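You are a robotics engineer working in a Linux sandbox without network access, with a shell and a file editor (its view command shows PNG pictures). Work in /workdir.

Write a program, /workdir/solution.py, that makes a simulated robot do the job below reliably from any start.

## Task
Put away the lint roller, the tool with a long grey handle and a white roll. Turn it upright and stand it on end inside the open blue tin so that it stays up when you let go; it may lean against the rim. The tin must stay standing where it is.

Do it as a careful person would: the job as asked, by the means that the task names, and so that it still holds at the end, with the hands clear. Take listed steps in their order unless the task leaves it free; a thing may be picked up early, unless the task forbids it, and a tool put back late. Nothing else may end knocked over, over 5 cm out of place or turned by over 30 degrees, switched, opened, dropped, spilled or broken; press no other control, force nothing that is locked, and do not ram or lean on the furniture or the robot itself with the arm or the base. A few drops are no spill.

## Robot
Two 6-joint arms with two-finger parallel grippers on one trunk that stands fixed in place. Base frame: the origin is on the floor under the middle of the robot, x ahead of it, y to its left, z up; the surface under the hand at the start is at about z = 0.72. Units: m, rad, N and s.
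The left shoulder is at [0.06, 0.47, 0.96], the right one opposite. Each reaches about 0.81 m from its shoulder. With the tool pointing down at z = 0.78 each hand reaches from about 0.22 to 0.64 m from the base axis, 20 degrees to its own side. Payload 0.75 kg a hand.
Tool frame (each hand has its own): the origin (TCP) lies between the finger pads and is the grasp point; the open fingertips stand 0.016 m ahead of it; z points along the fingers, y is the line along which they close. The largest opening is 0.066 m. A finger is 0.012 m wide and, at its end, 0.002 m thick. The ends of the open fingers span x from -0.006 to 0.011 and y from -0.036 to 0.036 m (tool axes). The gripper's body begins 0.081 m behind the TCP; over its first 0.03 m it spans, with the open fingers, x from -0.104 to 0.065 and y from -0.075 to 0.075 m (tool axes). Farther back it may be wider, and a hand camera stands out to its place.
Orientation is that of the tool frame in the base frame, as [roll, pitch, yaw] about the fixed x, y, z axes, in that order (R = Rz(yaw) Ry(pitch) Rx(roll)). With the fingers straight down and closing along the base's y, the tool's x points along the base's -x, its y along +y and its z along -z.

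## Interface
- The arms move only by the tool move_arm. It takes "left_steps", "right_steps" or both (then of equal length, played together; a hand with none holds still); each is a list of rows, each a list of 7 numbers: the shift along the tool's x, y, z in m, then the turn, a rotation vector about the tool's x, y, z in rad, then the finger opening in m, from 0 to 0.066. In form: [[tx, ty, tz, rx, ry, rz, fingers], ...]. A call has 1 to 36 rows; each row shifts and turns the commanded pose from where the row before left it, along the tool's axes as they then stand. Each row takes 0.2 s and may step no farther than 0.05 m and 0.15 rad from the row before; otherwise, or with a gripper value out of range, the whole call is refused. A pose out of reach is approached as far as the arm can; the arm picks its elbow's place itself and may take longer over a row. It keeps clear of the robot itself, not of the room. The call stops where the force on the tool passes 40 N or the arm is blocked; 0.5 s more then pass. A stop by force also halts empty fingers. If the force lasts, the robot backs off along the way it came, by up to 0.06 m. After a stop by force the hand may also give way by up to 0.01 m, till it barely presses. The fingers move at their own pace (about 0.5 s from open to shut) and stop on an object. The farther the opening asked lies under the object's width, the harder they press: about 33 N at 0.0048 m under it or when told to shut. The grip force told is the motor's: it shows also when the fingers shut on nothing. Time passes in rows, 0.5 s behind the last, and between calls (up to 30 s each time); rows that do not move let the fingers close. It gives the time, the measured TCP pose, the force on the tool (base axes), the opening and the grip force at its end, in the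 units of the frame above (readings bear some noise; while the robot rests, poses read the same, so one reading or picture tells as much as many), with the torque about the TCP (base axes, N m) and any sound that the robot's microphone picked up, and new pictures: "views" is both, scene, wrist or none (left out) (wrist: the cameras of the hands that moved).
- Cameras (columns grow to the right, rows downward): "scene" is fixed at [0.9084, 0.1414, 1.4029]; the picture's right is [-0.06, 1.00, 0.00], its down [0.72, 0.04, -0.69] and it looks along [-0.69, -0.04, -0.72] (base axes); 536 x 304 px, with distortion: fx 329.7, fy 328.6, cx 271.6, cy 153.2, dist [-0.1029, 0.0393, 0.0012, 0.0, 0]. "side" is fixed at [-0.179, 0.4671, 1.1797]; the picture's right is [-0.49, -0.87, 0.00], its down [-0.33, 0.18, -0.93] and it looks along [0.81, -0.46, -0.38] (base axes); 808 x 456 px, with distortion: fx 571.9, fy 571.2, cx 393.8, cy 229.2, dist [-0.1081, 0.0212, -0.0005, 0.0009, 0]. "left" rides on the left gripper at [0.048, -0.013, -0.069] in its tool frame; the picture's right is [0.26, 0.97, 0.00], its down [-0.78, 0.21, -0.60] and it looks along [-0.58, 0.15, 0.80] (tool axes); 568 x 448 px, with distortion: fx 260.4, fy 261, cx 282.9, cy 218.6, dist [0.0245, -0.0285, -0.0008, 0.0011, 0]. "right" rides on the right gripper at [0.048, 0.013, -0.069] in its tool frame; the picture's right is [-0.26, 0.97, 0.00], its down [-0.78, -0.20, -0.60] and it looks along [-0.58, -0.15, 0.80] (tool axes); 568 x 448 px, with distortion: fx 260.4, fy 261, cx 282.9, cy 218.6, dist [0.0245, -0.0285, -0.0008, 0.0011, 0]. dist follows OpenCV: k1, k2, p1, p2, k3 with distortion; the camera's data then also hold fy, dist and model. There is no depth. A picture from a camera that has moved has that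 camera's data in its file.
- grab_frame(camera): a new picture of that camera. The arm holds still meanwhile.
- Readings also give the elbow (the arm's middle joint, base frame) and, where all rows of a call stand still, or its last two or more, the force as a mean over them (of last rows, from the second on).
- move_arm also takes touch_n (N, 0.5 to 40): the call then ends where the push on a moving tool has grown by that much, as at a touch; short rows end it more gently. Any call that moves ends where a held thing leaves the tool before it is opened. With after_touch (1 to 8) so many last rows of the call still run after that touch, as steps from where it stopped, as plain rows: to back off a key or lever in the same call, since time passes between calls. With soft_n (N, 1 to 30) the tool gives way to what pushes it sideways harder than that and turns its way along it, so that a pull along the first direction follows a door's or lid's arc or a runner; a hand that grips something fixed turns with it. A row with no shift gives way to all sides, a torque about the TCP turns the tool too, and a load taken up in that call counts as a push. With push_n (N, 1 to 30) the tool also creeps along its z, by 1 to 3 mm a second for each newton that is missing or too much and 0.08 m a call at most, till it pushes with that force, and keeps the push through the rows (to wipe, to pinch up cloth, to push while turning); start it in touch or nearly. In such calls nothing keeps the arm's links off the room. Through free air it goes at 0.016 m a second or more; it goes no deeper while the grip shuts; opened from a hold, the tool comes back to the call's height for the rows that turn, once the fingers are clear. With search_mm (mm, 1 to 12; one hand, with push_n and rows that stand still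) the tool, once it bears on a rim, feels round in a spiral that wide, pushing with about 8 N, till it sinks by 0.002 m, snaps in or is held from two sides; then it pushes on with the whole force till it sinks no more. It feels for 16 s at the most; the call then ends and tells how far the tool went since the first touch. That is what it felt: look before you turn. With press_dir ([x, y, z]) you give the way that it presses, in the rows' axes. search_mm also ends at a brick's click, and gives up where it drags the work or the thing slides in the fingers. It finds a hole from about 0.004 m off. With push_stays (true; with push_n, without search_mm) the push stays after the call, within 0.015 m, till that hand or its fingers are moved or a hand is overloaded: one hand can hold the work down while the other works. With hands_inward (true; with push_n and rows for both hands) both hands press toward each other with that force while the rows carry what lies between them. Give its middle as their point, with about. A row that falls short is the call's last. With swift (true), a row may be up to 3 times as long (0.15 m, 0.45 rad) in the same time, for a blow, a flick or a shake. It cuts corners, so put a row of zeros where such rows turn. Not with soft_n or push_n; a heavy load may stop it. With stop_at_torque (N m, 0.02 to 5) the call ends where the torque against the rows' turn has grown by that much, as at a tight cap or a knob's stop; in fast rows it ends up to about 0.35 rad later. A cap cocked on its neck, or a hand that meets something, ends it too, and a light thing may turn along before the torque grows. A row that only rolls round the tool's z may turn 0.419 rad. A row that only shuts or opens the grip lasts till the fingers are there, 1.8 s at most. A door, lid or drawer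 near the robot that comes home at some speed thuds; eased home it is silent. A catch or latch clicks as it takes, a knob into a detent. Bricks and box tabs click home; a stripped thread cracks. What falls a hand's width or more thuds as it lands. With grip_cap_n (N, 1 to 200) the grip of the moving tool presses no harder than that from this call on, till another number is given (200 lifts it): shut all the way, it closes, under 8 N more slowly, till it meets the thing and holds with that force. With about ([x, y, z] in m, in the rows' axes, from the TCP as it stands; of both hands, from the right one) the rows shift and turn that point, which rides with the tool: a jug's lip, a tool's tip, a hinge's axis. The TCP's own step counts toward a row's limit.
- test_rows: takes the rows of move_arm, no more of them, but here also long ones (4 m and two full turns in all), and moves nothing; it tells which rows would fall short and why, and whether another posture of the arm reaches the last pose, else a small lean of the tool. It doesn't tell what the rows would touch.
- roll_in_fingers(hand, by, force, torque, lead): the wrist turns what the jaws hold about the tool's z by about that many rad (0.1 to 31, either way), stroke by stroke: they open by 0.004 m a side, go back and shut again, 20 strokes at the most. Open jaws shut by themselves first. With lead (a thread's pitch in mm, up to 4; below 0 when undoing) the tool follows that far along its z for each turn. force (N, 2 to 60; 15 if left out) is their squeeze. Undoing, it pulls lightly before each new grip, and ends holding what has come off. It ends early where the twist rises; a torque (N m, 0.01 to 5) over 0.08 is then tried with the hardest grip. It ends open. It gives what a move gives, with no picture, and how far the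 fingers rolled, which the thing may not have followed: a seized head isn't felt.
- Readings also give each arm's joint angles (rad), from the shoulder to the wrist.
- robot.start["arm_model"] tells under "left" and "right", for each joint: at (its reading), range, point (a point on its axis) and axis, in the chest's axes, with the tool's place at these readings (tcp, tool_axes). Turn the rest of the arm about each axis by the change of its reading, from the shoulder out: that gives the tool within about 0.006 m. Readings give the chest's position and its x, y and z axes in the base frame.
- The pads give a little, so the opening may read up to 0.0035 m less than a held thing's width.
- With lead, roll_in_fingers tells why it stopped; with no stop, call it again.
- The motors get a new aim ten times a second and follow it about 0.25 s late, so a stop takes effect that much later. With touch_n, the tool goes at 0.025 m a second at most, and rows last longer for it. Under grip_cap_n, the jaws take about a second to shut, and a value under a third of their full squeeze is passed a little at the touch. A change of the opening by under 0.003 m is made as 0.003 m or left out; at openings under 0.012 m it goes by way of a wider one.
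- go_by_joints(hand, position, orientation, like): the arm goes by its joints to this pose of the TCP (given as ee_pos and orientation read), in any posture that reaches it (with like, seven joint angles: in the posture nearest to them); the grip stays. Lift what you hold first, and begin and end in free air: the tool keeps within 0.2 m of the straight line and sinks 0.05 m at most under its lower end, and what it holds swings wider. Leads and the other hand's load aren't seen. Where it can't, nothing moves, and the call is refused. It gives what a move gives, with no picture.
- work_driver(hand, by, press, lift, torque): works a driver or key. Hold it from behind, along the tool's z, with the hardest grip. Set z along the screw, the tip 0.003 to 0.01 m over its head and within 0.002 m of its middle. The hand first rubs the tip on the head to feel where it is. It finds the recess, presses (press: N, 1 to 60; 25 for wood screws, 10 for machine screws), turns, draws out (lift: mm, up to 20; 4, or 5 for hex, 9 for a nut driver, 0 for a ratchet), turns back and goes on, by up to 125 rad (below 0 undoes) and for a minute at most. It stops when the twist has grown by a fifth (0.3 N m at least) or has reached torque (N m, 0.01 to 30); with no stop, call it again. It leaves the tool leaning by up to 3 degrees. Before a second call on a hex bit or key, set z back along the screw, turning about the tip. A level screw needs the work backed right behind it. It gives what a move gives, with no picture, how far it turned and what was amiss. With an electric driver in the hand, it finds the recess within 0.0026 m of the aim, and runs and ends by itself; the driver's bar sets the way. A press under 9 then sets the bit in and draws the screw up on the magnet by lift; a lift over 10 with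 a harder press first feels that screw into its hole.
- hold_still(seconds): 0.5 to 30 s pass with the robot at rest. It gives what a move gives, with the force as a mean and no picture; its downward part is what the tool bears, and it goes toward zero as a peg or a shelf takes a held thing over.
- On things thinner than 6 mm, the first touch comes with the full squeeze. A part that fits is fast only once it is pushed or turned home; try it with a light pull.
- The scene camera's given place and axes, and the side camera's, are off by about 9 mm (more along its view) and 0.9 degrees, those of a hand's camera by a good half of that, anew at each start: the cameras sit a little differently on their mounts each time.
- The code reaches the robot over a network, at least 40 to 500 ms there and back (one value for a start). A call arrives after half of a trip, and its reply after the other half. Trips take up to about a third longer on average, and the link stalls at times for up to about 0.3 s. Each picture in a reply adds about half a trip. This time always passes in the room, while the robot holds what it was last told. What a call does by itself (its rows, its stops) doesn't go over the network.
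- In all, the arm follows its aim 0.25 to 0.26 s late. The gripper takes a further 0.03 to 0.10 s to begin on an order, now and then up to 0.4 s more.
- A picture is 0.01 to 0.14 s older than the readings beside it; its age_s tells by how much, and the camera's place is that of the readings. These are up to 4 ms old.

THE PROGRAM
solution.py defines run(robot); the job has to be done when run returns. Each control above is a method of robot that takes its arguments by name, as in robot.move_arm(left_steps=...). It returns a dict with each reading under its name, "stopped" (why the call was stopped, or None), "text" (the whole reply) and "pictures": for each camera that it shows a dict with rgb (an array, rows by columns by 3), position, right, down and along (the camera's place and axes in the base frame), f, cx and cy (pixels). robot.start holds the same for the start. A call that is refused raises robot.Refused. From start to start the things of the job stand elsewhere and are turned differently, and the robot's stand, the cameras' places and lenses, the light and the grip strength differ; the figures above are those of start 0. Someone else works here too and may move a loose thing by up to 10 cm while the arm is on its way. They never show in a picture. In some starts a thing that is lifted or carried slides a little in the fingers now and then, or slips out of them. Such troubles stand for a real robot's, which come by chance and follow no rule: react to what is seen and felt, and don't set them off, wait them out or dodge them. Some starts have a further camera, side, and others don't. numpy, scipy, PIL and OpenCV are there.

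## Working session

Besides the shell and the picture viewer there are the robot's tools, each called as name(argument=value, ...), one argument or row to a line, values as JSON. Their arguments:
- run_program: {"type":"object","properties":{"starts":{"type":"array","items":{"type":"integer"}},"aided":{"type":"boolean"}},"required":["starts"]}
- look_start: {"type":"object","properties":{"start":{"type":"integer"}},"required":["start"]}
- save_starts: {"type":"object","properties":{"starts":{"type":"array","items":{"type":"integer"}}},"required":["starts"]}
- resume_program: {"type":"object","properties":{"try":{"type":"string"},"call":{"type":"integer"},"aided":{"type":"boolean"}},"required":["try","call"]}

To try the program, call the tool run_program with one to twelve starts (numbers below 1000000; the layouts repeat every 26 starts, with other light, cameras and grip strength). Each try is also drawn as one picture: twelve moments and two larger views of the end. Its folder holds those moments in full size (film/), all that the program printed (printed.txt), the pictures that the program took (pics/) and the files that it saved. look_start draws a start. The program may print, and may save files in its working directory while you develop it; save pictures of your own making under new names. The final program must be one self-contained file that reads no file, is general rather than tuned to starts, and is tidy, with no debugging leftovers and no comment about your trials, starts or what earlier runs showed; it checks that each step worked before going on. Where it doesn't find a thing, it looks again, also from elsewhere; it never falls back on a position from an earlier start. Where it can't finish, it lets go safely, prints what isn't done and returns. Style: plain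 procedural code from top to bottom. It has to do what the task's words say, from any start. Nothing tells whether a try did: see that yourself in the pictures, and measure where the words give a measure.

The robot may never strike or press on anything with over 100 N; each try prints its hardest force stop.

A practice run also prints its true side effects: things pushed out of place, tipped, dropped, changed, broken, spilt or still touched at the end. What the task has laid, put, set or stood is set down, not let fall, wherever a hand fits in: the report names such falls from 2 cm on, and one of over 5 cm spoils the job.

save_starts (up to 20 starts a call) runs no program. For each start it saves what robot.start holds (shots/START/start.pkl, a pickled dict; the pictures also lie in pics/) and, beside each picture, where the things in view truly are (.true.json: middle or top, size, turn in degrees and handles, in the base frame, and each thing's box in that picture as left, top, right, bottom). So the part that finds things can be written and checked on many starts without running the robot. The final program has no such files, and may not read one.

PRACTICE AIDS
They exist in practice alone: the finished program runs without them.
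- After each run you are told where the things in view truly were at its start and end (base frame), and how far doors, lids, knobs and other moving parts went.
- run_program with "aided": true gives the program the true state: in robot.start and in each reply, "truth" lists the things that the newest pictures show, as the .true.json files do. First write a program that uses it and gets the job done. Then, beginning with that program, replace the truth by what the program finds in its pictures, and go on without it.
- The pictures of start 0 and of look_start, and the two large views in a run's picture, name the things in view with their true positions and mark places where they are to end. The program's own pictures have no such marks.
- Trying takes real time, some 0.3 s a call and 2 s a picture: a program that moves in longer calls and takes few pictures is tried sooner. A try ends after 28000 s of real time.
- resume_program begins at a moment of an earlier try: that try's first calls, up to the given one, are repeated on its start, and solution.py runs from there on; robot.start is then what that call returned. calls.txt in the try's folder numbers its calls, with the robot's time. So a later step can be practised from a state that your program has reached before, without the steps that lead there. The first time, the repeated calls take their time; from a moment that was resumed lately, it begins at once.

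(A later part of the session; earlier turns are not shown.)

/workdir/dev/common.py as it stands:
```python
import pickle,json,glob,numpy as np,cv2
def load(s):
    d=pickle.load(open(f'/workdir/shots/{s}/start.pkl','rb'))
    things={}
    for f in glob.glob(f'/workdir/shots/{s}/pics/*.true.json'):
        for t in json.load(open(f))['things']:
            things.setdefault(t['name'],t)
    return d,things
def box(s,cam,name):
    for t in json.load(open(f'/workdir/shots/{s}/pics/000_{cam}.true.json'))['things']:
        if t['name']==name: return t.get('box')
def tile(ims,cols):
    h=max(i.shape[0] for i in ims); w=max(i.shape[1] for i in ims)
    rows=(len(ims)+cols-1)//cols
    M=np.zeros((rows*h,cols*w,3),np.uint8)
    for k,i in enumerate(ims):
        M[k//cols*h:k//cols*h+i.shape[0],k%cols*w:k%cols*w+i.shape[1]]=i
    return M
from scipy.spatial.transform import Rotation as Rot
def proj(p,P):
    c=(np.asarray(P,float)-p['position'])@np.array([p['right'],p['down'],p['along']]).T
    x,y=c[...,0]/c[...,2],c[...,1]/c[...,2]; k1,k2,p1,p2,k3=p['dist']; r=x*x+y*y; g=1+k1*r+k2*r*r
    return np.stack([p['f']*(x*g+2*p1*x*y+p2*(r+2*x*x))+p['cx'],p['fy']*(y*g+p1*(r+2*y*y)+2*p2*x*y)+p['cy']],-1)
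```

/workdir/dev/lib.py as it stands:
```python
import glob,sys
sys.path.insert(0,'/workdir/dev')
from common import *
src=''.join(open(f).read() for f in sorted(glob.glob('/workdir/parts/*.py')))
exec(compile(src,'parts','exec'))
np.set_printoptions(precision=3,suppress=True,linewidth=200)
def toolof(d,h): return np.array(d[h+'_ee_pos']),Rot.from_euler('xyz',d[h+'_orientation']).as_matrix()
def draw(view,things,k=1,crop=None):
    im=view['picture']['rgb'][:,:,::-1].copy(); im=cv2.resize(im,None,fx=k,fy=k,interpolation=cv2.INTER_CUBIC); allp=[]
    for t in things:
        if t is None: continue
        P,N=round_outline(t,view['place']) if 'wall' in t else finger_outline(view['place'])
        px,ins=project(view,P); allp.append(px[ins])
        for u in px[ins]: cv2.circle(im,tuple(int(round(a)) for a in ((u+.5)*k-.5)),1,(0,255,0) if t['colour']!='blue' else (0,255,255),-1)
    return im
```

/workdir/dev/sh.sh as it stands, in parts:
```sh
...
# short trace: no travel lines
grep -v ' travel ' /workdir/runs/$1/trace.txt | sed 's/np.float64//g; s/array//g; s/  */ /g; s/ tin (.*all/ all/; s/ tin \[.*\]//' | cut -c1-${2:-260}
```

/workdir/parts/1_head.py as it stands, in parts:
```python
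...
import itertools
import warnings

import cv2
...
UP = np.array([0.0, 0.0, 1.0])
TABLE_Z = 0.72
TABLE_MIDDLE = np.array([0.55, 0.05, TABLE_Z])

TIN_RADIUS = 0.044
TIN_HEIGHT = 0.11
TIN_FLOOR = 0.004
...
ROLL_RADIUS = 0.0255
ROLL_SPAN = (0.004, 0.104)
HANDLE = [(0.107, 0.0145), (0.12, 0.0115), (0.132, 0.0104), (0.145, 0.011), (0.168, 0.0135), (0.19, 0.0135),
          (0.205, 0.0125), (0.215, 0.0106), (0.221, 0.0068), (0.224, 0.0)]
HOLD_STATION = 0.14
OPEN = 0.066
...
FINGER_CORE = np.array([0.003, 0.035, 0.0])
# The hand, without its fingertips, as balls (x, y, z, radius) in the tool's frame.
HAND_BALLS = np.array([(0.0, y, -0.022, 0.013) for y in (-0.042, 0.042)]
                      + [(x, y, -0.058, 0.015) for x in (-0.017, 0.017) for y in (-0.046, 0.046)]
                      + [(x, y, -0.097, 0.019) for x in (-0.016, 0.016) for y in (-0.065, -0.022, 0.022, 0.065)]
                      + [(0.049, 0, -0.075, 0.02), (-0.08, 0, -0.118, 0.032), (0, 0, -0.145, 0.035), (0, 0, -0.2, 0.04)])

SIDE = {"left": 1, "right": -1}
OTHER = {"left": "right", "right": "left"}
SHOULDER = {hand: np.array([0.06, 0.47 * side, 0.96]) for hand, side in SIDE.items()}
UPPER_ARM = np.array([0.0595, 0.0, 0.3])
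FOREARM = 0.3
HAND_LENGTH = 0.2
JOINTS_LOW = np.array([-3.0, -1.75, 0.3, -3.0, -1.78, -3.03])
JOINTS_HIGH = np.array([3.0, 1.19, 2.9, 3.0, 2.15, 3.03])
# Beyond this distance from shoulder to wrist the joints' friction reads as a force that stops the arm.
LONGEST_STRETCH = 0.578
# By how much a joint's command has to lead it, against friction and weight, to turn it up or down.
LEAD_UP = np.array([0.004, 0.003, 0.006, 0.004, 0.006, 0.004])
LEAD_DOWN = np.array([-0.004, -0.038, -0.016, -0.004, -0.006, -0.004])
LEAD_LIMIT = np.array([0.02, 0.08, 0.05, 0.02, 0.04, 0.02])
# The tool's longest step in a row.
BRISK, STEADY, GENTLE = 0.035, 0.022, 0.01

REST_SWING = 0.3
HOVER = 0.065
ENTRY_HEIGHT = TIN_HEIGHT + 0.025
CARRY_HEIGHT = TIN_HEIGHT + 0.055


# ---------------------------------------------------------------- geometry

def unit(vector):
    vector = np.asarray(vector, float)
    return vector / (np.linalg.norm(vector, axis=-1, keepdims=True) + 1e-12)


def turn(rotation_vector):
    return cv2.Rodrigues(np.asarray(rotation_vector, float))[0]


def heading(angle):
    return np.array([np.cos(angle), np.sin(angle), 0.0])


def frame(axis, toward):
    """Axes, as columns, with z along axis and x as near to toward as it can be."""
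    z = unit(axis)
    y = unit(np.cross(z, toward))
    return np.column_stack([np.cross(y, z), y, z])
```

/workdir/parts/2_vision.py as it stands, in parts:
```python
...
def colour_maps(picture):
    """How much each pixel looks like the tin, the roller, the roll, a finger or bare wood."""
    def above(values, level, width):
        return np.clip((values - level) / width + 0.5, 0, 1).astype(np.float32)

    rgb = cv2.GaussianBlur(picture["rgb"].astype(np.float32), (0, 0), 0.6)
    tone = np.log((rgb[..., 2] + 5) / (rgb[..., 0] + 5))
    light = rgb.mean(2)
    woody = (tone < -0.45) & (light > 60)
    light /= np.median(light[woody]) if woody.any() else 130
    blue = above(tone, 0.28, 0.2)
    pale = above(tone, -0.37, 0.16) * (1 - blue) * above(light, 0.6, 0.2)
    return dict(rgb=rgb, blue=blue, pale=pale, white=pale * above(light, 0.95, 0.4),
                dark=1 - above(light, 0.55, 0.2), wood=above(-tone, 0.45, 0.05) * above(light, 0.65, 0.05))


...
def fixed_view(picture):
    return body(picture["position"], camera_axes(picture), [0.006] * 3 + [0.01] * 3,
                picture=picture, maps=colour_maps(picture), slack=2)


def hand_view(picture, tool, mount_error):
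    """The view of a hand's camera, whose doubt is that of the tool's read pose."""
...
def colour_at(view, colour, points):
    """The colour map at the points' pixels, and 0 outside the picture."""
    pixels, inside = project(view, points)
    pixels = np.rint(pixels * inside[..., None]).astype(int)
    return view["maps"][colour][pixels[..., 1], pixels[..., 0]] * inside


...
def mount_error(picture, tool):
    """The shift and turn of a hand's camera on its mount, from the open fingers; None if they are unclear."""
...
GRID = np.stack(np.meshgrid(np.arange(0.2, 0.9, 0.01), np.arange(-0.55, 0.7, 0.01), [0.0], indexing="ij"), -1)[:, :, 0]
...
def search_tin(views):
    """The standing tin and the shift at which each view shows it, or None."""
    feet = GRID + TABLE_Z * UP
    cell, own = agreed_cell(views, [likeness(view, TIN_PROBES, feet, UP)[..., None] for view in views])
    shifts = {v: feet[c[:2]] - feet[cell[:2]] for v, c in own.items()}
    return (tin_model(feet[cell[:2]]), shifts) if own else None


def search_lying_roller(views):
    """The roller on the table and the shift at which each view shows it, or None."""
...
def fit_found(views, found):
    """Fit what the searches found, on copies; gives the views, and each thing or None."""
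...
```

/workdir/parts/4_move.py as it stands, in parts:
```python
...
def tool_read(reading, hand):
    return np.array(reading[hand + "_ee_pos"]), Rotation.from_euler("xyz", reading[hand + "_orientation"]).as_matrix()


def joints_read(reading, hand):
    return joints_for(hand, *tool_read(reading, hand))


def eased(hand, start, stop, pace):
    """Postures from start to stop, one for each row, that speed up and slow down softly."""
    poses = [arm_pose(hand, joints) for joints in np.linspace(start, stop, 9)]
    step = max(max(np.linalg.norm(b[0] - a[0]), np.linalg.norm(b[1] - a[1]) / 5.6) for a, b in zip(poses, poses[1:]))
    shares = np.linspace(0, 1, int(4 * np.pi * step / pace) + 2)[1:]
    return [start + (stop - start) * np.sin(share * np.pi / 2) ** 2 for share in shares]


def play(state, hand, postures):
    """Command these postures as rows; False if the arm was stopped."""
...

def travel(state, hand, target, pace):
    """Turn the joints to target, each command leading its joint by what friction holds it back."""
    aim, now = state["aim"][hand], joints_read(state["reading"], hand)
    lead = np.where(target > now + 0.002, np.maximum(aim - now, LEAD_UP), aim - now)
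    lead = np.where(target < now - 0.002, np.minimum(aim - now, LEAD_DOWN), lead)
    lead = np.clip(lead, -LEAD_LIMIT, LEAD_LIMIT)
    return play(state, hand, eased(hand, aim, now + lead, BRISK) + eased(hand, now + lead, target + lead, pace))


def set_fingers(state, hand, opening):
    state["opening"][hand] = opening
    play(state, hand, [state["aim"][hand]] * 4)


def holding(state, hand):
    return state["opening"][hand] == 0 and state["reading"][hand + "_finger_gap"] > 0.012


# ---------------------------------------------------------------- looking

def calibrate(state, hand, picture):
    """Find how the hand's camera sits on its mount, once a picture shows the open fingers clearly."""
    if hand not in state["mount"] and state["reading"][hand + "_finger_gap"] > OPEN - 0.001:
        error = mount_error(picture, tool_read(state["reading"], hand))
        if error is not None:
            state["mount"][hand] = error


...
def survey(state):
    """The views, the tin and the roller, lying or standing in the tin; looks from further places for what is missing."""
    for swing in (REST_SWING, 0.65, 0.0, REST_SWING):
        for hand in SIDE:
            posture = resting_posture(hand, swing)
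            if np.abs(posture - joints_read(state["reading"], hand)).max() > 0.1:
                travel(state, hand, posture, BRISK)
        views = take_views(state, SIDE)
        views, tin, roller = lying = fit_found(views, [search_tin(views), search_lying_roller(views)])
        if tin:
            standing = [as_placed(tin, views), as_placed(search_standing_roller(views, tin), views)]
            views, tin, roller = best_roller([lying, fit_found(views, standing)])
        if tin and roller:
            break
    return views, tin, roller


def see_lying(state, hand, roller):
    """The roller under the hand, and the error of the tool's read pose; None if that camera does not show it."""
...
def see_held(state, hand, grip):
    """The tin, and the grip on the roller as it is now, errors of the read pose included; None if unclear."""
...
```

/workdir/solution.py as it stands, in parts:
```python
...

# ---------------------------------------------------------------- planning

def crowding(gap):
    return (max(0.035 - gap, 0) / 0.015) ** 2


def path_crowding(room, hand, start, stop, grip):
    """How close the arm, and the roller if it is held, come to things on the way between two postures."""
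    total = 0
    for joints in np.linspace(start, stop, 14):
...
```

View /workdir/dev/z.png

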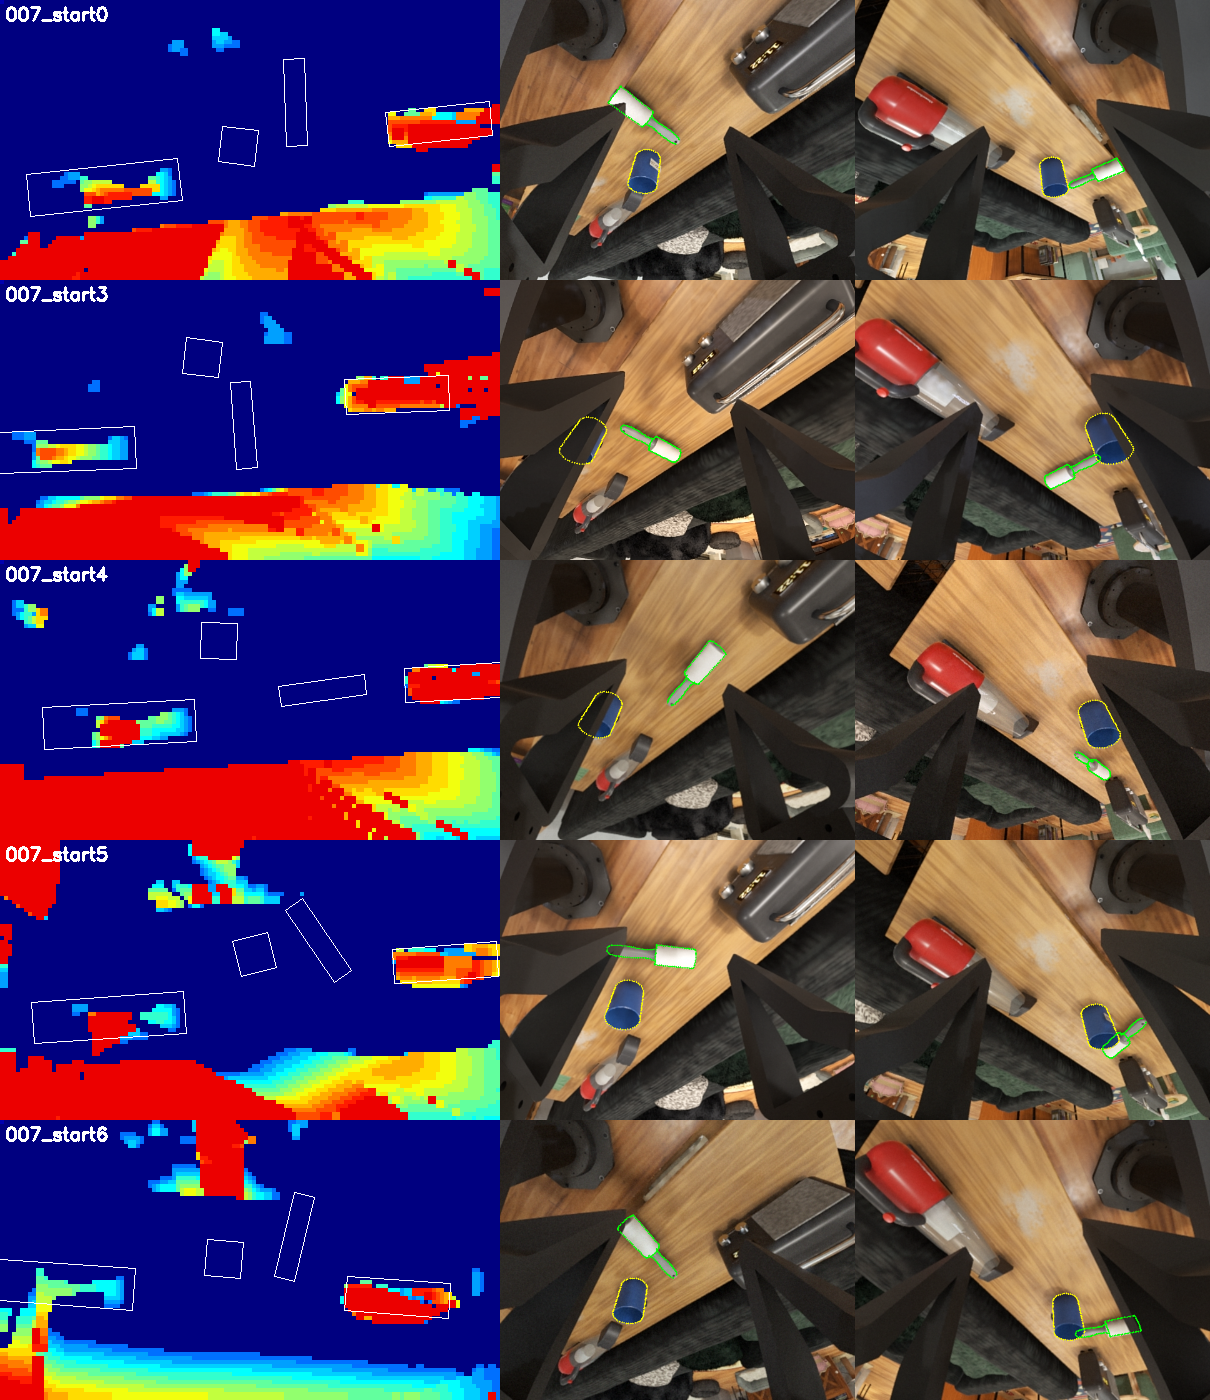

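```bash
cd /workdir; python - <<'E'
p='parts/1_head.py'; s=open(p).read()
a=s.index('# The hand, without its fingertips'); b=s.index('# ---------------------------------------------------------------- geometry')
s=s[:a]+'''# The hand, without its fingertips, as balls (x, y, z, radius) in the tool's frame.
HAND_BALLS = np.array([(0.0, y, -0.022, 0.013) for y in (-0.036, 0.036)]
                      + [(x, y, -0.058, 0.015) for x in (-0.017, 0.017) for y in (-0.046, 0.046)]
                      + [(x, y, -0.097, 0.019) for x in (-0.016, 0.016) for y in (-0.065, -0.022, 0.022, 0.065)]
                      + [(0.049, 0, -0.075, 0.02), (-0.08, 0, -0.118, 0.032), (0, 0, -0.145, 0.035), (0, 0, -0.2, 0.04)])

SIDE = {"left": 1, "right": -1}
OTHER = {"left": "right", "right": "left"}
SHOULDER = {hand: np.array([0.06, 0.47 * side, 0.96]) for hand, side in SIDE.items()}
UPPER_ARM = np.array([0.0595, 0.0, 0.3])
FOREARM = 0.3
HAND_LENGTH = 0.2
JOINTS_LOW = np.array([-3.0, -1.75, 0.3, -3.0, -1.78, -3.1])
JOINTS_HIGH = np.array([3.0, 1.19, 2.9, 3.0, 2.15, 3.1])
# From shoulder to wrist. Much farther out, the joints' friction reads as a force that stops the arm.
EASY_STRETCH, LONGEST_STRETCH = 0.56, 0.578
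# By how much a joint's command has to lead it, against friction and weight, to raise or lower its angle.
LEAD_UP = np.array([0.003, 0.005, 0.007, 0.003, 0.003, 0.004])
LEAD_DOWN = np.array([-0.003, -0.036, -0.01, -0.004, -0.007, -0.004])
LEAD_LOW = np.array([-0.02, -0.08, -0.05, -0.02, -0.04, -0.02])
LEAD_HIGH = np.array([0.02, 0.035, 0.04, 0.02, 0.04, 0.02])
# The tool's longest step in a row.
BRISK, STEADY, GENTLE = 0.035, 0.022, 0.01

REST_SWING = 0.5
HOVER = 0.065
# Heights of the roll's end over the foot of the tin.
ENTRY_HEIGHT = TIN_HEIGHT + 0.025
CARRY_HEIGHT = TIN_HEIGHT + 0.055


'''+s[b:]
s=s.replace('TABLE_MIDDLE = np.array([0.55, 0.05, TABLE_Z])\n','').replace('import warnings\n','')
s=s.replace('''def frame(axis, toward):''','''def level(vector):
    return unit(np.asarray(vector) * [1, 1, 0])


def frame(axis, toward):''')
open(p,'w').write(s)
p='parts/2_vision.py'; s=open(p).read()
s=s.replace('''    return dict(rgb=rgb, blue=blue, pale=pale, white=pale * above(light, 0.95, 0.4),
                dark=1 - above(light, 0.55, 0.2), wood=above(-tone, 0.45, 0.05) * above(light, 0.65, 0.05))
''','''    wood = (tone < -0.45) & (light > 0.65) & (rgb[..., 1] > 0.45 * rgb[..., 0])
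    return dict(rgb=rgb, blue=blue, pale=pale, white=pale * above(light, 0.95, 0.4),
                dark=1 - above(light, 0.55, 0.2), wood=ndimage.minimum_filter(wood, 3))
''')
open(p,'w').write(s)
E
cat > parts/3_plan.py <<'E'
# ---------------------------------------------------------------- kinematics

def arm_pose(hand, joints):
    """The TCP, the tool's axes and the elbow at these six joint angles."""
    upper = turn([0, 0, joints[0]]) @ turn([0, joints[1], 0])
    lower = upper @ turn([0, joints[2], 0])
    axes = lower @ turn([0, 0, joints[3]]) @ turn([0, joints[4], 0]) @ turn([0, 0, joints[5]])
    elbow = SHOULDER[hand] + upper @ UPPER_ARM
    return elbow + FOREARM * lower[:, 2] + HAND_LENGTH * axes[:, 2], axes, elbow


def wrist_from_shoulder(hand, tcp, axes):
    return tcp - HAND_LENGTH * axes[:, 2] - SHOULDER[hand]


def joints_for(hand, tcp, axes, twist=0.0, stretch=LONGEST_STRETCH + 0.008):
    """Joint angles for a pose, the last one near twist. A pose beyond stretch is drawn in toward the shoulder."""
    x, y, z = wrist_from_shoulder(hand, tcp, axes)
    out = min(np.hypot(x, y), np.sqrt(max(stretch ** 2 - z * z, 0)))
    upper, crook = np.linalg.norm(UPPER_ARM), np.arctan2(UPPER_ARM[0], UPPER_ARM[2])
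    bend = np.arccos(np.clip((out * out + z * z - upper ** 2 - FOREARM ** 2) / (2 * upper * FOREARM), -1, 1))
    swing = np.arctan2(y, x)
    lift = np.arctan2(out, z) - np.arctan2(FOREARM * np.sin(bend), upper + FOREARM * np.cos(bend)) - crook
    rest = (turn([0, 0, swing]) @ turn([0, lift + bend + crook, 0])).T @ axes
    # Rolling the forearm is of no use while the wrist is nearly straight.
    roll = np.arctan(rest[1, 2] / (rest[0, 2] or 1e-9)) * np.clip(np.hypot(*rest[:2, 2]) / 0.1 - 0.5, 0, 1)
    rest = turn([0, 0, -roll]) @ rest
    twist += (np.arctan2(rest[1, 0], rest[1, 1]) - twist + np.pi) % (2 * np.pi) - np.pi
    return np.array([swing, lift, bend + crook, roll, np.arctan2(rest[0, 2], rest[2, 2]), twist])


def within_reach(hand, tcp, axes, twist):
    """Joint angles for the pose, with the hand tilted a little where that spares the arm's stretch."""
    wrist = wrist_from_shoulder(hand, tcp, axes)
    hinge = np.cross(axes[:, 2], unit(wrist))
    tilt = (np.linalg.norm(wrist) - LONGEST_STRETCH) / (HAND_LENGTH * np.linalg.norm(hinge) + 1e-6)
    return joints_for(hand, tcp, turn(np.clip(tilt, 0, 0.15) * unit(hinge)) @ axes, twist)


def raised(hand, joints, height):
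    """The posture with the tool so much higher, and the arm well short of full stretch."""
    tcp, axes, _ = arm_pose(hand, joints)
    return joints_for(hand, tcp + height * UP, axes, joints[5], EASY_STRETCH)


def resting_posture(hand, swing):
    """The hand drawn back and high, its camera looking down over the table."""
    outward = heading(-SIDE[hand] * swing)
    return joints_for(hand, SHOULDER[hand] + 0.3 * outward + 0.1 * UP, frame(0.7 * outward - UP, -UP))


def watching_posture(hand, foot, distance):
    """The hand so far short of the tin, its camera looking at the rim and the space above it."""
    outward = level(foot - SHOULDER[hand])
    return joints_for(hand, foot - distance * outward + 0.28 * UP, frame(outward - UP, -UP))


def held_pose(tool, grip):
    """The held roller's end and axis. A grip is that end and axis in the tool's frame."""
    return tool[0] + tool[1] @ grip[0], tool[1] @ grip[1]


def tool_for(grip, end, axis, toward):
    """The tool's pose that puts a held roller at end and axis, with the fingers pointing toward."""
    axes = frame(axis, toward) @ frame(grip[1], UP).T
    return end - axes @ grip[0], axes


def standing_pose(hand, grip, foot, height, lean):
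    """The tool's pose with the roll's end so high over the tin's foot, the handle leaning to the shoulder."""
    outward = level(foot - SHOULDER[hand])
    axis = UP * np.cos(lean) - outward * np.sin(lean)
    offset = np.tan(lean) * np.clip(TIN_HEIGHT - height, 0, 0.09) - min(0.1 * lean, 0.005)
    end = foot + height * UP + offset * outward
    for _ in range(3):
        tcp, axes = tool_for(grip, end, axis, outward)
        outward = level(tcp - SHOULDER[hand])
    return tcp, axes


def lying_pose(grip, end, axis, sideways):
    """The tool's pose on a lying roller, and the way in which it comes down to it."""
    toward = turn(axis * sideways) @ -UP
    return tool_for(grip, end, axis, toward), toward


# ---------------------------------------------------------------- obstacles

LEVELS = TABLE_Z + np.arange(0.01, 0.4, 0.01)
TALLEST_THING = 0.2


def room_map(views, roller, tin):
    """Distances to whatever stands on the table: columns through which no camera sees bare wood."""
    cells = GRID[:, :, None] + LEVELS[LEVELS < TABLE_Z + TALLEST_THING, None] * UP
    through = np.any([colour_at(view, "wood", cells) for view in views], 0)
    solid = np.zeros(GRID.shape[:2] + LEVELS.shape, bool)
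    solid[..., :cells.shape[2]] = ~np.logical_or.accumulate(through, 2)
    solid = ndimage.binary_opening(solid, np.ones((2, 2, 1), bool))
    solid[~solid[..., 4]] = False
    end, axis = roller["place"], roller["axes"][:, 2]
    along = np.clip((GRID - end) @ axis, 0, HANDLE[-1][0])
    solid[np.linalg.norm((GRID - end - along[..., None] * axis)[..., :2], axis=-1) < 0.035] = False
    solid[np.linalg.norm((GRID - tin["place"])[..., :2], axis=-1) < 0.075] = False
    solid[0, 0, 0] = True
    return dict(distance=ndimage.distance_transform_edt(~solid) * 0.01 - 0.005, foot=tin["place"],
                near_side=min(tin["place"][0], end[0] + 0.08 * axis[0]))


def clearance(room, balls):
    """The least gap between these balls and the table, the tin or anything else on the table."""
    cells = (balls[:, :3] - GRID[0, 0] - LEVELS[0] * UP) / 0.01
    x, y, z = (balls[:, :3] - room["foot"]).T
    to_tin = np.hypot(np.maximum(np.hypot(x, y) - TIN_RADIUS, 0), np.maximum(z - TIN_HEIGHT, 0))
    to_others = ndimage.map_coordinates(room["distance"], cells.T, order=1, cval=1.0)
    return (np.min([z + 0.015, to_tin, to_others], 0) - balls[:, 3]).min()


def arm_balls(hand, joints):
    tcp, axes, elbow = arm_pose(hand, joints)
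    forearm = np.linspace(tcp - HAND_LENGTH * axes[:, 2], elbow, 5)[1:]
    return np.vstack([np.c_[tcp + HAND_BALLS[:, :3] @ axes.T, HAND_BALLS[:, 3]], np.c_[forearm, [0.035] * 4]])


def fingertip_balls(tcp, axes, opening):
    return np.c_[tcp + np.outer([1, -1], axes[:, 1]) * (opening / 2 + 0.003) + 0.006 * axes[:, 2], [0.009] * 2]


def roller_balls(end, axis):
    stations = np.array([0.015, 0.05, 0.09, 0.14, 0.18, 0.21])
    return np.c_[end + stations[:, None] * axis, np.where(stations < ROLL_SPAN[1], ROLL_RADIUS + 0.003, 0.014)]


# ---------------------------------------------------------------- planning

def excess(value, limit, scale):
    return (max(value - limit, 0) / scale) ** 2


def crowding(gap):
    return excess(-gap, -0.035, 0.015) + excess(-gap, -0.008, 0.002)


def path_cost(room, hand, start, stop, grip):
    """How near the arm and its load come to things between two postures, and how badly the load could fall."""
    cost = 0
    for joints in np.linspace(start, stop, 14):
        tcp, axes, _ = arm_pose(hand, joints)
        cost += crowding(clearance(room, np.vstack([arm_balls(hand, joints), fingertip_balls(tcp, axes, OPEN)])) - 0.01)
        if grip is not None:
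            balls = roller_balls(*held_pose((tcp, axes), grip))
            cost += crowding(clearance(room, balls) - 0.01)
            cost += excess(balls[:, 2].min(), TABLE_Z + 0.1, 0.25) + excess(room["near_side"], balls[2, 0], 0.08)
    return cost


def waypoint(room, hand, low, far, grip=None):
    """A posture above the low one, or part way to the far one, that gives a clear way between the two."""
    postures = [raised(hand, low + share * (far - low), height)
                for height in np.arange(0, 0.25, 0.04) for share in (0, 0.2, 0.4)]
    return min(postures, key=lambda joints: path_cost(room, hand, low, joints, grip)
               + path_cost(room, hand, joints, far, grip))


def pose_cost(room, hand, pose):
    """How awkward a pose is: infinite out of reach, more when stretched or close to things."""
    stretch = np.linalg.norm(wrist_from_shoulder(hand, *pose))
    if stretch > LONGEST_STRETCH:
        return np.inf
    joints = joints_for(hand, *pose)
    if (joints < JOINTS_LOW)[:5].any() or (joints > JOINTS_HIGH)[:5].any():
        return np.inf
    return excess(stretch, 0.52, 0.04) + crowding(clearance(room, arm_balls(hand, joints)))


def reaching_down_cost(room, hand, pose):
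    """The same for a pose on the table, where the wrist has to stay bent so that it can steer."""
    cost = pose_cost(room, hand, pose)
    if cost == np.inf:
        return cost
    roll, pitch = joints_for(hand, *pose)[3:5]
    return cost + excess(-pitch, -0.6, 0.15) if pitch > 0.3 and abs(roll) < 1.0 else np.inf


def standing_cost(room, hand, grip):
    """The cost of standing the roller in the tin with this grip, and the best lean for it."""
    options = [(max(pose_cost(room, hand, standing_pose(hand, grip, room["foot"], height, lean))
                    for height in (TIN_FLOOR, ENTRY_HEIGHT)) + (lean / 0.06) ** 2, lean)
               for lean in np.radians([9, 6, 3, 0])]
    return min(options, key=lambda option: option[0])


def planned_grip(station, slant, flip, sideways, width):
    """The grip at a station, the fingers slanting toward the roll and as deep as the table lets them."""
    axis = np.array([-flip * np.cos(slant), 0, -np.sin(slant)])
    room_below = ROLL_RADIUS - 0.004 - 0.008 * abs(np.sin(slant)) - (width / 2 + 0.007) * abs(np.sin(sideways))
    depth = min(room_below / (np.cos(slant) * np.cos(sideways)) - 0.016, 0.004)
    return np.array([0.003, 0, -depth]) - station * axis, axis


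def standing_costs(room):
    """The cost at the tin for each hand and shape of grasp. Far up the handle, the roller sags in the fingers."""
    costs = {}
    for hand, (station, slant, flip) in itertools.product(SIDE, STANDING_SHAPES):
        sag = 20 * (station - HOLD_STATION)
        costs[hand, (station, slant, flip)] = standing_cost(room, hand, planned_grip(station, slant + sag, flip, 0, 0))[0]
    return costs


def grasp_options(room, hand, end, axis, shapes):
    """The reachable grasps on a lying roller, for shapes (station, slant, flip)."""
    options = []
    for (station, slant, flip), sideways in itertools.product(shapes, np.radians([0, -10, 10, -20, 20, -30, 30])):
        on_roll = station < ROLL_SPAN[1]
        width = 2 * ROLL_RADIUS if on_roll else 0.025
        opening = min(width + 0.027, OPEN)
        grip = planned_grip(station, slant, flip, sideways, width)
        (tcp, axes), toward = lying_pose(grip, end, axis, sideways)
        cost = reaching_down_cost(room, hand, (tcp, axes))
        if cost == np.inf or on_roll and abs(sideways) > 0.2:
            continue
        joints = joints_for(hand, tcp - HOVER * toward, axes)
        cost += sum(0.5 * crowding(clearance(room, arm_balls(hand, over))) for over in (joints, raised(hand, joints, 0.06)))
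        cost += crowding(clearance(room, fingertip_balls(tcp + 0.025 * UP, axes, opening)))
        cost += (sideways / 0.25) ** 2 + excess(abs(slant), 0.3, 0.3) + excess(station, HOLD_STATION, 0.02) + 2 * on_roll
        options.append(dict(cost=cost, hand=hand, shape=(station, slant, flip), grip=grip, sideways=sideways,
                            twist=joints[5], width=width, opening=opening, direct=True))
    return options


def cheapest(options):
    return min(options, key=lambda option: option["cost"], default=dict(cost=np.inf))


def direct_plan(room, end, axis, standing):
    """The best grasp after which the same hand can stand the roller in the tin."""
    return cheapest(dict(option, cost=option["cost"] + cost) for (hand, shape), cost in standing.items() if cost < np.inf
                    for option in grasp_options(room, hand, end, axis, [shape]))


def laying_places(room):
    """Free places (end, axis) for the roller along the table, each with the cost of going on from there."""
    standing = {key: cost for key, cost in standing_costs(room).items() if key[1][0] == HOLD_STATION}
    places = []
    for further, y, yaw in itertools.product((0.02, 0.07), np.arange(-0.2, 0.31, 0.05), np.radians([130, 180, 230])):
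        axis = heading(yaw)
        end = np.array([min(room["near_side"], 0.52) + further, y, TABLE_Z + ROLL_RADIUS]) - 0.06 * axis
        if clearance(room, roller_balls(end + 0.03 * UP, axis)) > 0.035:
            places.append((direct_plan(room, end, axis, standing)["cost"], end, axis))
    return [place for place in places if place[0] < np.inf]


def best_laying(room, hand, grip, places):
    """Where, and with which pose of the tool, the roller is best laid with this grip."""
    options = []
    for (onward, end, axis), sideways in itertools.product(places, np.radians([0, -12, 12])):
        pose, _ = lying_pose(grip, end, axis, sideways)
        cost = onward + reaching_down_cost(room, hand, pose) + (sideways / 0.25) ** 2
        options.append(dict(cost=cost, end=end, pose=pose))
    return cheapest(options)


def make_plan(room, roller):
    """A grasp for the lying roller: a direct one, or one for first laying it somewhere better."""
    end, axis = roller["place"], roller["axes"][:, 2]
    options = [direct_plan(room, end, axis, standing_costs(room))]
    if options[0]["cost"] > DETOUR_COST + 2:
        places = laying_places(room)
        grasps = [option for hand in SIDE for option in grasp_options(room, hand, end, axis, SHIFTING_SHAPES)]
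        for grasp in sorted(grasps, key=lambda option: option["cost"])[:20]:
            onward = best_laying(room, grasp["hand"], grasp["grip"], places)["cost"]
            options.append(dict(grasp, cost=DETOUR_COST + 0.7 * grasp["cost"] + 0.5 * onward, direct=False))
    return cheapest(options)


E
python - <<'E'
p='/workdir/parts/3_plan.py'; s=open(p).read()
s=s.replace('''# ---------------------------------------------------------------- planning

''','''# ---------------------------------------------------------------- planning

# Shapes of a grasp: the station, the fingers' slant toward the roll, and on which side of the hand the roll is.
STANDING_SHAPES = list(itertools.product((HOLD_STATION, 0.155, 0.18), np.radians([-10, 0, 8, 16, 26]), (1,)))
SHIFTING_SHAPES = list(itertools.product((HOLD_STATION, 0.165, 0.195, 0.07), np.radians([-20, 0, 20, 38]), (1, -1)))
DETOUR_COST = 7


''')
open(p,'w').write(s)
p='/workdir/parts/4_move.py'; s=open(p).read()
s=s.replace('''    return joints_for(hand, *tool_read(reading, hand))
''','''    side = -SIDE[hand]
    return np.delete(reading[hand + "_joint angles"], 2) * [side, 1, 1, side, 1, side]
''')
a=s.index('def travel'); b=s.index('def set_fingers')
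s=s[:a]+'''def travel(state, hand, target, pace):
    """Turn the joints to target, each command leading its joint by what holds it back; True on arrival."""
    aim, now = state["aim"][hand], joints_read(state["reading"], hand)
    target = np.clip(target, JOINTS_LOW, JOINTS_HIGH)
    lead = np.where(target > now + 0.002, np.maximum(aim - now, LEAD_UP), aim - now)
    lead = np.where(target < now - 0.002, np.minimum(aim - now, LEAD_DOWN), lead)
    lead = np.clip(lead, LEAD_LOW, LEAD_HIGH)
    if not play(state, hand, eased(hand, aim, now + lead, BRISK) + eased(hand, now + lead, target + lead, pace)):
        return False
    return np.linalg.norm(tool_read(state["reading"], hand)[0] - arm_pose(hand, target)[0]) < 0.04


def shift(state, hand, offset):
    """Move the tool gently by offset."""
    tcp, axes = tool_read(state["reading"], hand)
    twist = joints_read(state["reading"], hand)[5]
    return travel(state, hand, within_reach(hand, tcp + offset, axes, twist), GENTLE)


'''+s[b:]
s=s.replace('for swing in (REST_SWING, 0.65, 0.0, REST_SWING):','for swing in (REST_SWING, REST_SWING + 0.35, REST_SWING - 0.35, REST_SWING):')
open(p,'w').write(s)
E
cat > parts/5_job.py <<'E'
# ---------------------------------------------------------------- the job

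def stands_in(roller, tin):
    offset = roller["place"] - tin["place"]
    return np.hypot(*offset[:2]) < TIN_RADIUS - 0.01 and offset[2] < 0.03 and roller["axes"][2, 2] > 0.85


def grasp_posture(plan, roller, error, above):
    """The posture so far above the planned grasp, allowing for the error of the tool's read pose."""
    (tcp, axes), toward = lying_pose(plan["grip"], roller["place"], roller["axes"][:, 2], plan["sideways"])
    return within_reach(plan["hand"], tcp - above * toward - error[:3], turn(-error[3:]) @ axes, plan["twist"])


def displacement(roller, earlier):
    return np.linalg.norm(roller_balls(roller["place"], roller["axes"][:, 2])
                          - roller_balls(earlier["place"], earlier["axes"][:, 2]), axis=1).max()


def take_roller(state, room, plan, roller):
    """Come down on the roller step by step, looking each time, and shut the fingers; True if they hold it."""
    hand, planned, error = plan["hand"], roller, np.zeros(6)
    over = waypoint(room, hand, grasp_posture(plan, roller, error, HOVER), joints_read(state["reading"], hand))
    if not travel(state, hand, over, BRISK):
        return False
    # A tilted hand can go the last bit only once its lower finger has come in.
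    steps = [HOVER, 0.028, 0.002 + 0.01 * abs(np.tan(plan["sideways"]))]
    for _ in range(9):
        if not travel(state, hand, grasp_posture(plan, roller, error, steps[0]), STEADY if steps[0] == HOVER else GENTLE):
            return False
        roller, error = see_lying(state, hand, roller)
        if not roller or displacement(roller, planned) > 0.025:
            print("The roller is not where it was; looking for it again.")
            return False
        tcp, axes, _ = arm_pose(hand, grasp_posture(plan, roller, error, steps[0]))
        along, aside, deeper = np.abs((tcp - tool_read(state["reading"], hand)[0]) @ axes)
        if max(0.6 * along, aside, deeper) < 0.004 + 0.15 * steps[0]:
            steps.pop(0)
            set_fingers(state, hand, plan["opening"] if steps else plan["width"] + 0.008)
        if not steps:
            travel(state, hand, grasp_posture(plan, roller, error, 0), GENTLE)
            set_fingers(state, hand, 0)
            return abs(state["reading"][hand + "_finger_gap"] - plan["width"]) < 0.009
    return False


def lift_roller(state, hand, grip):
    """Raise the hand till the roller is seen to hang free; gives the grip as it is then."""
    for _ in range(3):
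        if not shift(state, hand, 0.06 * UP):
            break
        grip = see_held(state, hand, grip)[1] or grip
        if held_pose(tool_read(state["reading"], hand), grip)[0][2] > TABLE_Z + ROLL_RADIUS + 0.015:
            break
    return grip


def carry(state, room, hand, grip, posture):
    """Bring the held roller to a posture by a clear way; True if it arrives in the fingers."""
    over = waypoint(room, hand, joints_read(state["reading"], hand), posture, grip)
    return travel(state, hand, over, STEADY) and travel(state, hand, posture, STEADY) and holding(state, hand)


def lay_down(state, room, plan, grip, roller):
    """Lay the held roller where it can be taken well, else where it lay: the roll first, then the handle."""
    hand = plan["hand"]
    places = laying_places(room) + [(1000, roller["place"], roller["axes"][:, 2])]
    laying = best_laying(room, hand, plan["grip"], places)
    end, axes = laying["end"], laying["pose"][1]
    twist = joints_for(hand, *laying["pose"])[5]
    if not carry(state, room, hand, grip, within_reach(hand, end + HOVER * UP - axes @ grip[0], axes, twist)):
        return
    for above, share in ((0.025, 1), (0, 0.95), (0, 0.5), (-0.002, 0)):
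        if share > 0.5:
            grip = see_held(state, hand, grip)[1] or grip
        axis = axes @ grip[1]
        pitch = np.arcsin(axis[2])
        levelled = turn((pitch - share * max(pitch, 0)) * unit(np.cross(UP, axis))) @ axes
        if not travel(state, hand, within_reach(hand, end + above * UP - levelled @ grip[0], axes, twist), GENTLE):
            return
    set_fingers(state, hand, plan["opening"])


def standing_posture(room, hand, grip, height):
    lean = standing_cost(room, hand, grip)[1]
    return joints_for(hand, *standing_pose(hand, grip, room["foot"], height, lean))


def stand_in_tin(state, room, hand, grip):
    """Turn the held roller upright over the tin, lower it by what the cameras show, and let it go on the floor."""
    if standing_cost(room, hand, grip)[0] > 100:
        return grip
    if not carry(state, room, hand, grip, raised(hand, standing_posture(room, hand, grip, CARRY_HEIGHT), 0)):
        return grip
    distances, height, landings = itertools.cycle((0.25, 0.2, 0.3)), CARRY_HEIGHT, 0
    travel(state, OTHER[hand], watching_posture(OTHER[hand], room["foot"], next(distances)), BRISK)
    for _ in range(16):
        tin, seen = see_held(state, hand, grip)
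        if not holding(state, hand):
            return grip
        if tin:
            room["foot"], grip = tin["place"], seen
        elif height > TIN_HEIGHT:
            travel(state, OTHER[hand], watching_posture(OTHER[hand], room["foot"], next(distances)), BRISK)
            continue
        end, axis = held_pose(tool_read(state["reading"], hand), grip)
        height = end[2] - room["foot"][2]
        if height > TIN_HEIGHT and standing_cost(room, hand, grip)[0] > 100:
            return grip
        wanted = held_pose(arm_pose(hand, standing_posture(room, hand, grip, height)), grip)
        miss = np.abs(roller_balls(end, axis) - roller_balls(*wanted))[:3, :2].max()
        if miss < 0.025 and height < TIN_FLOOR + 0.007 * (1 + min(landings, 2)) and landings:
            set_fingers(state, hand, OPEN)
            return grip
        if height > TIN_HEIGHT + 0.01:
            height = ENTRY_HEIGHT if miss > 0.006 or height > ENTRY_HEIGHT + 0.015 else height - 0.05
        elif miss < 0.025 and landings < 4:
            height = max(height - 0.05 * (miss < 0.01), TIN_FLOOR - 0.001)
            landings += height < TIN_FLOOR
        else:
            shift(state, hand, (CARRY_HEIGHT - height) * UP)
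            height, landings = CARRY_HEIGHT, 0
            continue
        travel(state, hand, standing_posture(room, hand, grip, height), GENTLE)
    shift(state, hand, (CARRY_HEIGHT - height) * UP)
    return grip


def withdraw(state, room, hand):
    """Draw the open hand back along its fingers, then up and away to its resting place."""
    set_fingers(state, hand, state["opening"][hand] or OPEN)
    shift(state, hand, -0.09 * tool_read(state["reading"], hand)[1][:, 2])
    state["opening"][hand] = OPEN
    rest = resting_posture(hand, REST_SWING)
    travel(state, hand, waypoint(room, hand, joints_read(state["reading"], hand), rest), STEADY)
    travel(state, hand, rest, BRISK)


def run(robot):
    start = robot.start
    state = dict(robot=robot, reading=start, mount={}, opening={hand: OPEN for hand in SIDE},
                 aim={hand: joints_read(start, hand) for hand in SIDE},
                 fixed=[camera for camera in start["pictures"] if camera not in SIDE])
    for hand in SIDE:
        calibrate(state, hand, start["pictures"][hand])
    for _ in range(5):
        views, tin, roller = survey(state)
        if not tin or not roller:
            print("Not done: I cannot find the", "lint roller." if tin else "blue tin.")
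            return
        if stands_in(roller, tin):
            print("The lint roller stands in the tin.")
            return
        room = room_map(views, roller, tin)
        plan = make_plan(room, roller)
        if plan["cost"] == np.inf:
            print("Not done: the lint roller or the tin is out of reach.")
            return
        hand = plan["hand"]
        if take_roller(state, room, plan, roller):
            grip = lift_roller(state, hand, plan["grip"])
            if holding(state, hand) and plan["direct"]:
                grip = stand_in_tin(state, room, hand, grip)
            if holding(state, hand):
                travel(state, OTHER[hand], resting_posture(OTHER[hand], REST_SWING), BRISK)
                lay_down(state, room, plan, grip, roller)
        withdraw(state, room, hand)
    print("Not done: the lint roller is not in the tin.")
E
python - <<'E'
p='/workdir/parts/4_move.py'; s=open(p).read()
s=s.replace('''def set_fingers(state, hand, opening):
    state["opening"][hand] = opening
    play(state, hand, [state["aim"][hand]] * 4)
''','''def set_fingers(state, hand, opening):
    if opening != state["opening"][hand]:
        state["opening"][hand] = opening
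        play(state, hand, [state["aim"][hand]] * 4)
''')
open(p,'w').write(s)
E
cat > dev/t_plan.py <<'E'
from lib import *
import time,pickle
ims=[]
for s in range(int(sys.argv[1]),int(sys.argv[2])):
    d,t=load(s)
    views=[fixed_view(d['pictures'][c]) for c in ('scene','side') if (c!='side' or len(sys.argv)<4)]
    for h in ('left','right'):
        m=mount_error(d['pictures'][h],toolof(d,h))
        views.append(hand_view(d['pictures'][h],toolof(d,h),np.zeros(6) if m is None else m))
    views,tin,rol=fit_found(views,[search_tin(views),search_lying_roller(views)])
    t0=time.time(); room=room_map(views,rol,tin); t1=time.time(); p=make_plan(room,rol); t2=time.time()
    if p['cost']<np.inf:
        h=p['hand']; q=grasp_posture(p,rol,np.zeros(6),0); pose=arm_pose(h,q)[:2]
        lay=None if p['direct'] else best_laying(room,h,p['grip'],laying_places(room))
        low=raised(h,q,0.06); far=raised(h,standing_posture(room,h,p['grip'],CARRY_HEIGHT),0) if p['direct'] else joints_for(h,lay['pose'][0]+HOVER*UP,lay['pose'][1])
        t3=time.time(); w=waypoint(room,h,low,far,p['grip']); t4=time.time()
        path=np.vstack([np.linspace(low,w,20),np.linspace(w,far,20)]); B=[roller_balls(*held_pose(arm_pose(h,j),p['grip'])) for j in path]
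        print(s,h[0],'cost %.1f'%p['cost'],'st %.3f sl %.0f fl %d side %.0f'%(p['shape'][0],np.degrees(p['shape'][1]),p['shape'][2],np.degrees(p['sideways'])),'q',q[3:],'str %.3f clr %.3f'%(np.linalg.norm(wrist_from_shoulder(h,*pose)),clearance(room,arm_balls(h,q))),'stand',np.round(standing_cost(room,h,p['grip']),2),'path rol %.3f arm %.3f top %.2f over %.2f'%(min(clearance(room,b) for b in B),min(clearance(room,arm_balls(h,j)) for j in path),max(b[:,2].min() for b in B)-.72,room['near_side']-min(b[2,0] for b in B)),lay and (round(lay['cost'],1),lay['end']),'%.1f %.1fs'%(t2-t1,t4-t3))
    else: print(s,'NO PLAN')
E
cd dev; python t_plan.py 0 26 | sed 's/np.float64//g; s/array//g; s/  */ /g'; python - <<'E'
from lib import *
print(resting_posture('left',.5),resting_posture('right',.85))
E
```

```text
0 l cost 1.1 st 0.155 sl 0 fl 1 side 0 q [ 0.003 1.01 -0.611] str 0.527 clr 0.030 stand [2.93 0.05] path rol 0.024 arm 0.056 top 0.26 over -0.01 None 0.2 0.2s
1 l cost 1.2 st 0.155 sl 0 fl 1 side 0 q [0. 0.692 3.105] str 0.414 clr 0.030 stand [2.93 0.05] path rol 0.036 arm 0.030 top 0.26 over 0.01 None 0.2 0.2s
2 l cost 3.0 st 0.155 sl -10 fl 1 side -10 q [ 0.419 0.568 -2.246] str 0.393 clr 0.032 stand [5.61 0.05] path rol 0.033 arm 0.034 top 0.27 over 0.01 None 0.2 0.2s
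3 l cost 1.6 st 0.140 sl 26 fl 1 side 10 q [0.4 0.659 1.954] str 0.546 clr 0.029 stand [0.11 0. ] path rol 0.030 arm 0.043 top 0.19 over -0.00 None 0.2 0.2s
4 l cost 1.1 st 0.155 sl 8 fl 1 side 10 q [0.252 0.996 0.685] str 0.531 clr 0.042 stand [1.31 0. ] path rol 0.035 arm 0.093 top 0.23 over -0.00 None 0.2 0.2s
5 l cost 1.0 st 0.155 sl 8 fl 1 side 0 q [0.216 0.706 1.695] str 0.432 clr 0.025 stand [1.72 0. ] path rol 0.037 arm 0.047 top 0.26 over 0.01 None 0.2 0.2s
6 l cost 1.7 st 0.155 sl 0 fl 1 side 0 q [-0.004 1.123 -0.371] str 0.553 clr 0.038 stand [2.93 0.05] path rol 0.038 arm 0.065 top 0.26 over -0.01 None 0.2 0.2s
7 l cost 3.6 st 0.155 sl -10 fl 1 side 10 q [0.09 0.871 0.443] str 0.554 clr 0.043 stand [5.61 0.05] path rol 0.035 arm 0.103 top 0.22 over 0.01 None 0.2 0.2s
8 l cost 6.9 st 0.155 sl -10 fl 1 side -10 q [ 0.218 1.029 -1.793] str 0.568 clr 0.014 stand [5.61 0.05] path rol 0.034 arm 0.016 top 0.26 over 0.01 None 0.2 0.2s
9 l cost 1.1 st 0.155 sl 0 fl 1 side 0 q [-0.001 0.94 0.349] str 0.505 clr 0.046 stand [2.94 0.05] path rol 0.033 arm 0.105 top 0.21 over -0.01 None 0.2 0.2s
10 r cost 6.6 st 0.155 sl 16 fl 1 side 30 q [0.083 0.556 1.878] str 0.569 clr 0.032 stand [60.14 0. ] path rol 0.031 arm 0.049 top 0.18 over -0.00 None 0.1 0.2s
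11 l cost 1.0 st 0.155 sl 0 fl 1 side 0 q [0. 0.902 3.049] str 0.493 clr 0.045 stand [2.93 0.05] path rol 0.026 arm 0.086 top 0.18 over 0.01 None 0.2 0.2s
12 l cost 9.8 st 0.140 sl -20 fl 1 side -10 q [ 0.33 0.676 -1.27 ] str 0.523 clr 0.042 stand [ inf 0.16] path rol 0.050 arm 0.083 top 0.09 over 0.03 ((4.8), ([0.579, 0.146, 0.745])) 0.6 0.2s
13 l cost 0.6 st 0.140 sl 26 fl 1 side 0 q [0.638 0.715 1.594] str 0.484 clr 0.043 stand [0.34 0. ] path rol 0.035 arm 0.075 top 0.22 over 0.01 None 0.2 0.2s
14 l cost 0.6 st 0.155 sl 16 fl 1 side 0 q [0.389 0.78 1.346] str 0.445 clr 0.041 stand [0.52 0. ] path rol 0.037 arm 0.080 top 0.25 over 0.01 None 0.2 0.2s
15 l cost 0.6 st 0.155 sl 8 fl 1 side 0 q [0.183 0.701 2.3 ] str 0.470 clr 0.045 stand [1.72 0. ] path rol 0.024 arm 0.104 top 0.19 over -0.00 None 0.2 0.2s
16 l cost 1.2 st 0.155 sl 16 fl 1 side 0 q [0.013 0.614 3.105] str 0.497 clr 0.030 stand [110.54 0. ] path rol 0.032 arm 0.054 top 0.21 over -0.00 None 0.2 0.2s
17 l cost 4.9 st 0.155 sl -10 fl 1 side 10 q [ 0.267 1.052 -0.534] str 0.559 clr 0.020 stand [5.61 0.05] path rol 0.037 arm 0.020 top 0.26 over 0.01 None 0.2 0.2s
18 l cost 0.6 st 0.155 sl 8 fl 1 side 0 q [0.199 0.752 1.297] str 0.427 clr 0.046 stand [1.72 0. ] path rol 0.035 arm 0.105 top 0.24 over -0.00 None 0.2 0.2s
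19 l cost 0.6 st 0.155 sl 8 fl 1 side 0 q [0.112 0.776 2.328] str 0.478 clr 0.040 stand [1.72 0. ] path rol 0.032 arm 0.059 top 0.25 over 0.01 None 0.2 0.2s
20 l cost 0.6 st 0.155 sl 8 fl 1 side 0 q [0.065 0.557 2.83 ] str 0.412 clr 0.045 stand [1.72 0. ] path rol 0.025 arm 0.067 top 0.18 over 0.01 None 0.2 0.2s
21 l cost 2.9 st 0.140 sl 16 fl 1 side 0 q [0.068 0.595 2.951] str 0.486 clr 0.044 stand [2.87 0.05] path rol 0.030 arm 0.069 top 0.18 over 0.01 None 0.2 0.2s
22 l cost 4.7 st 0.155 sl -10 fl 1 side -20 q [ 0.02 0.675 -1.177] str 0.545 clr 0.037 stand [3.87 0.05] path rol 0.004 arm 0.055 top 0.33 over 0.01 None 0.2 0.2s
23 l cost 0.6 st 0.155 sl 8 fl 1 side 0 q [-0.147 0.864 -2.046] str 0.502 clr 0.042 stand [1.72 0. ] path rol 0.032 arm 0.056 top 0.24 over -0.00 None 0.2 0.2s
24 l cost 0.6 st 0.155 sl 8 fl 1 side 0 q [-0.024 0.781 -2.991] str 0.493 clr 0.045 stand [1.72 0. ] path rol 0.031 arm 0.090 top 0.24 over 0.00 None 0.2 0.2s
25 l cost 27.5 st 0.180 sl 8 fl 1 side 20 q [-0.076 1.385 -1.411] str 0.533 clr 0.007 stand [41.32 0.16] path rol 0.034 arm 0.015 top 0.30 over 0.01 None 1.9 0.2s
[-0.5   -0.578  2.215  0.     0.894 -0.   ] [ 0.85  -0.578  2.215 -0.     0.894  0.   ]
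```

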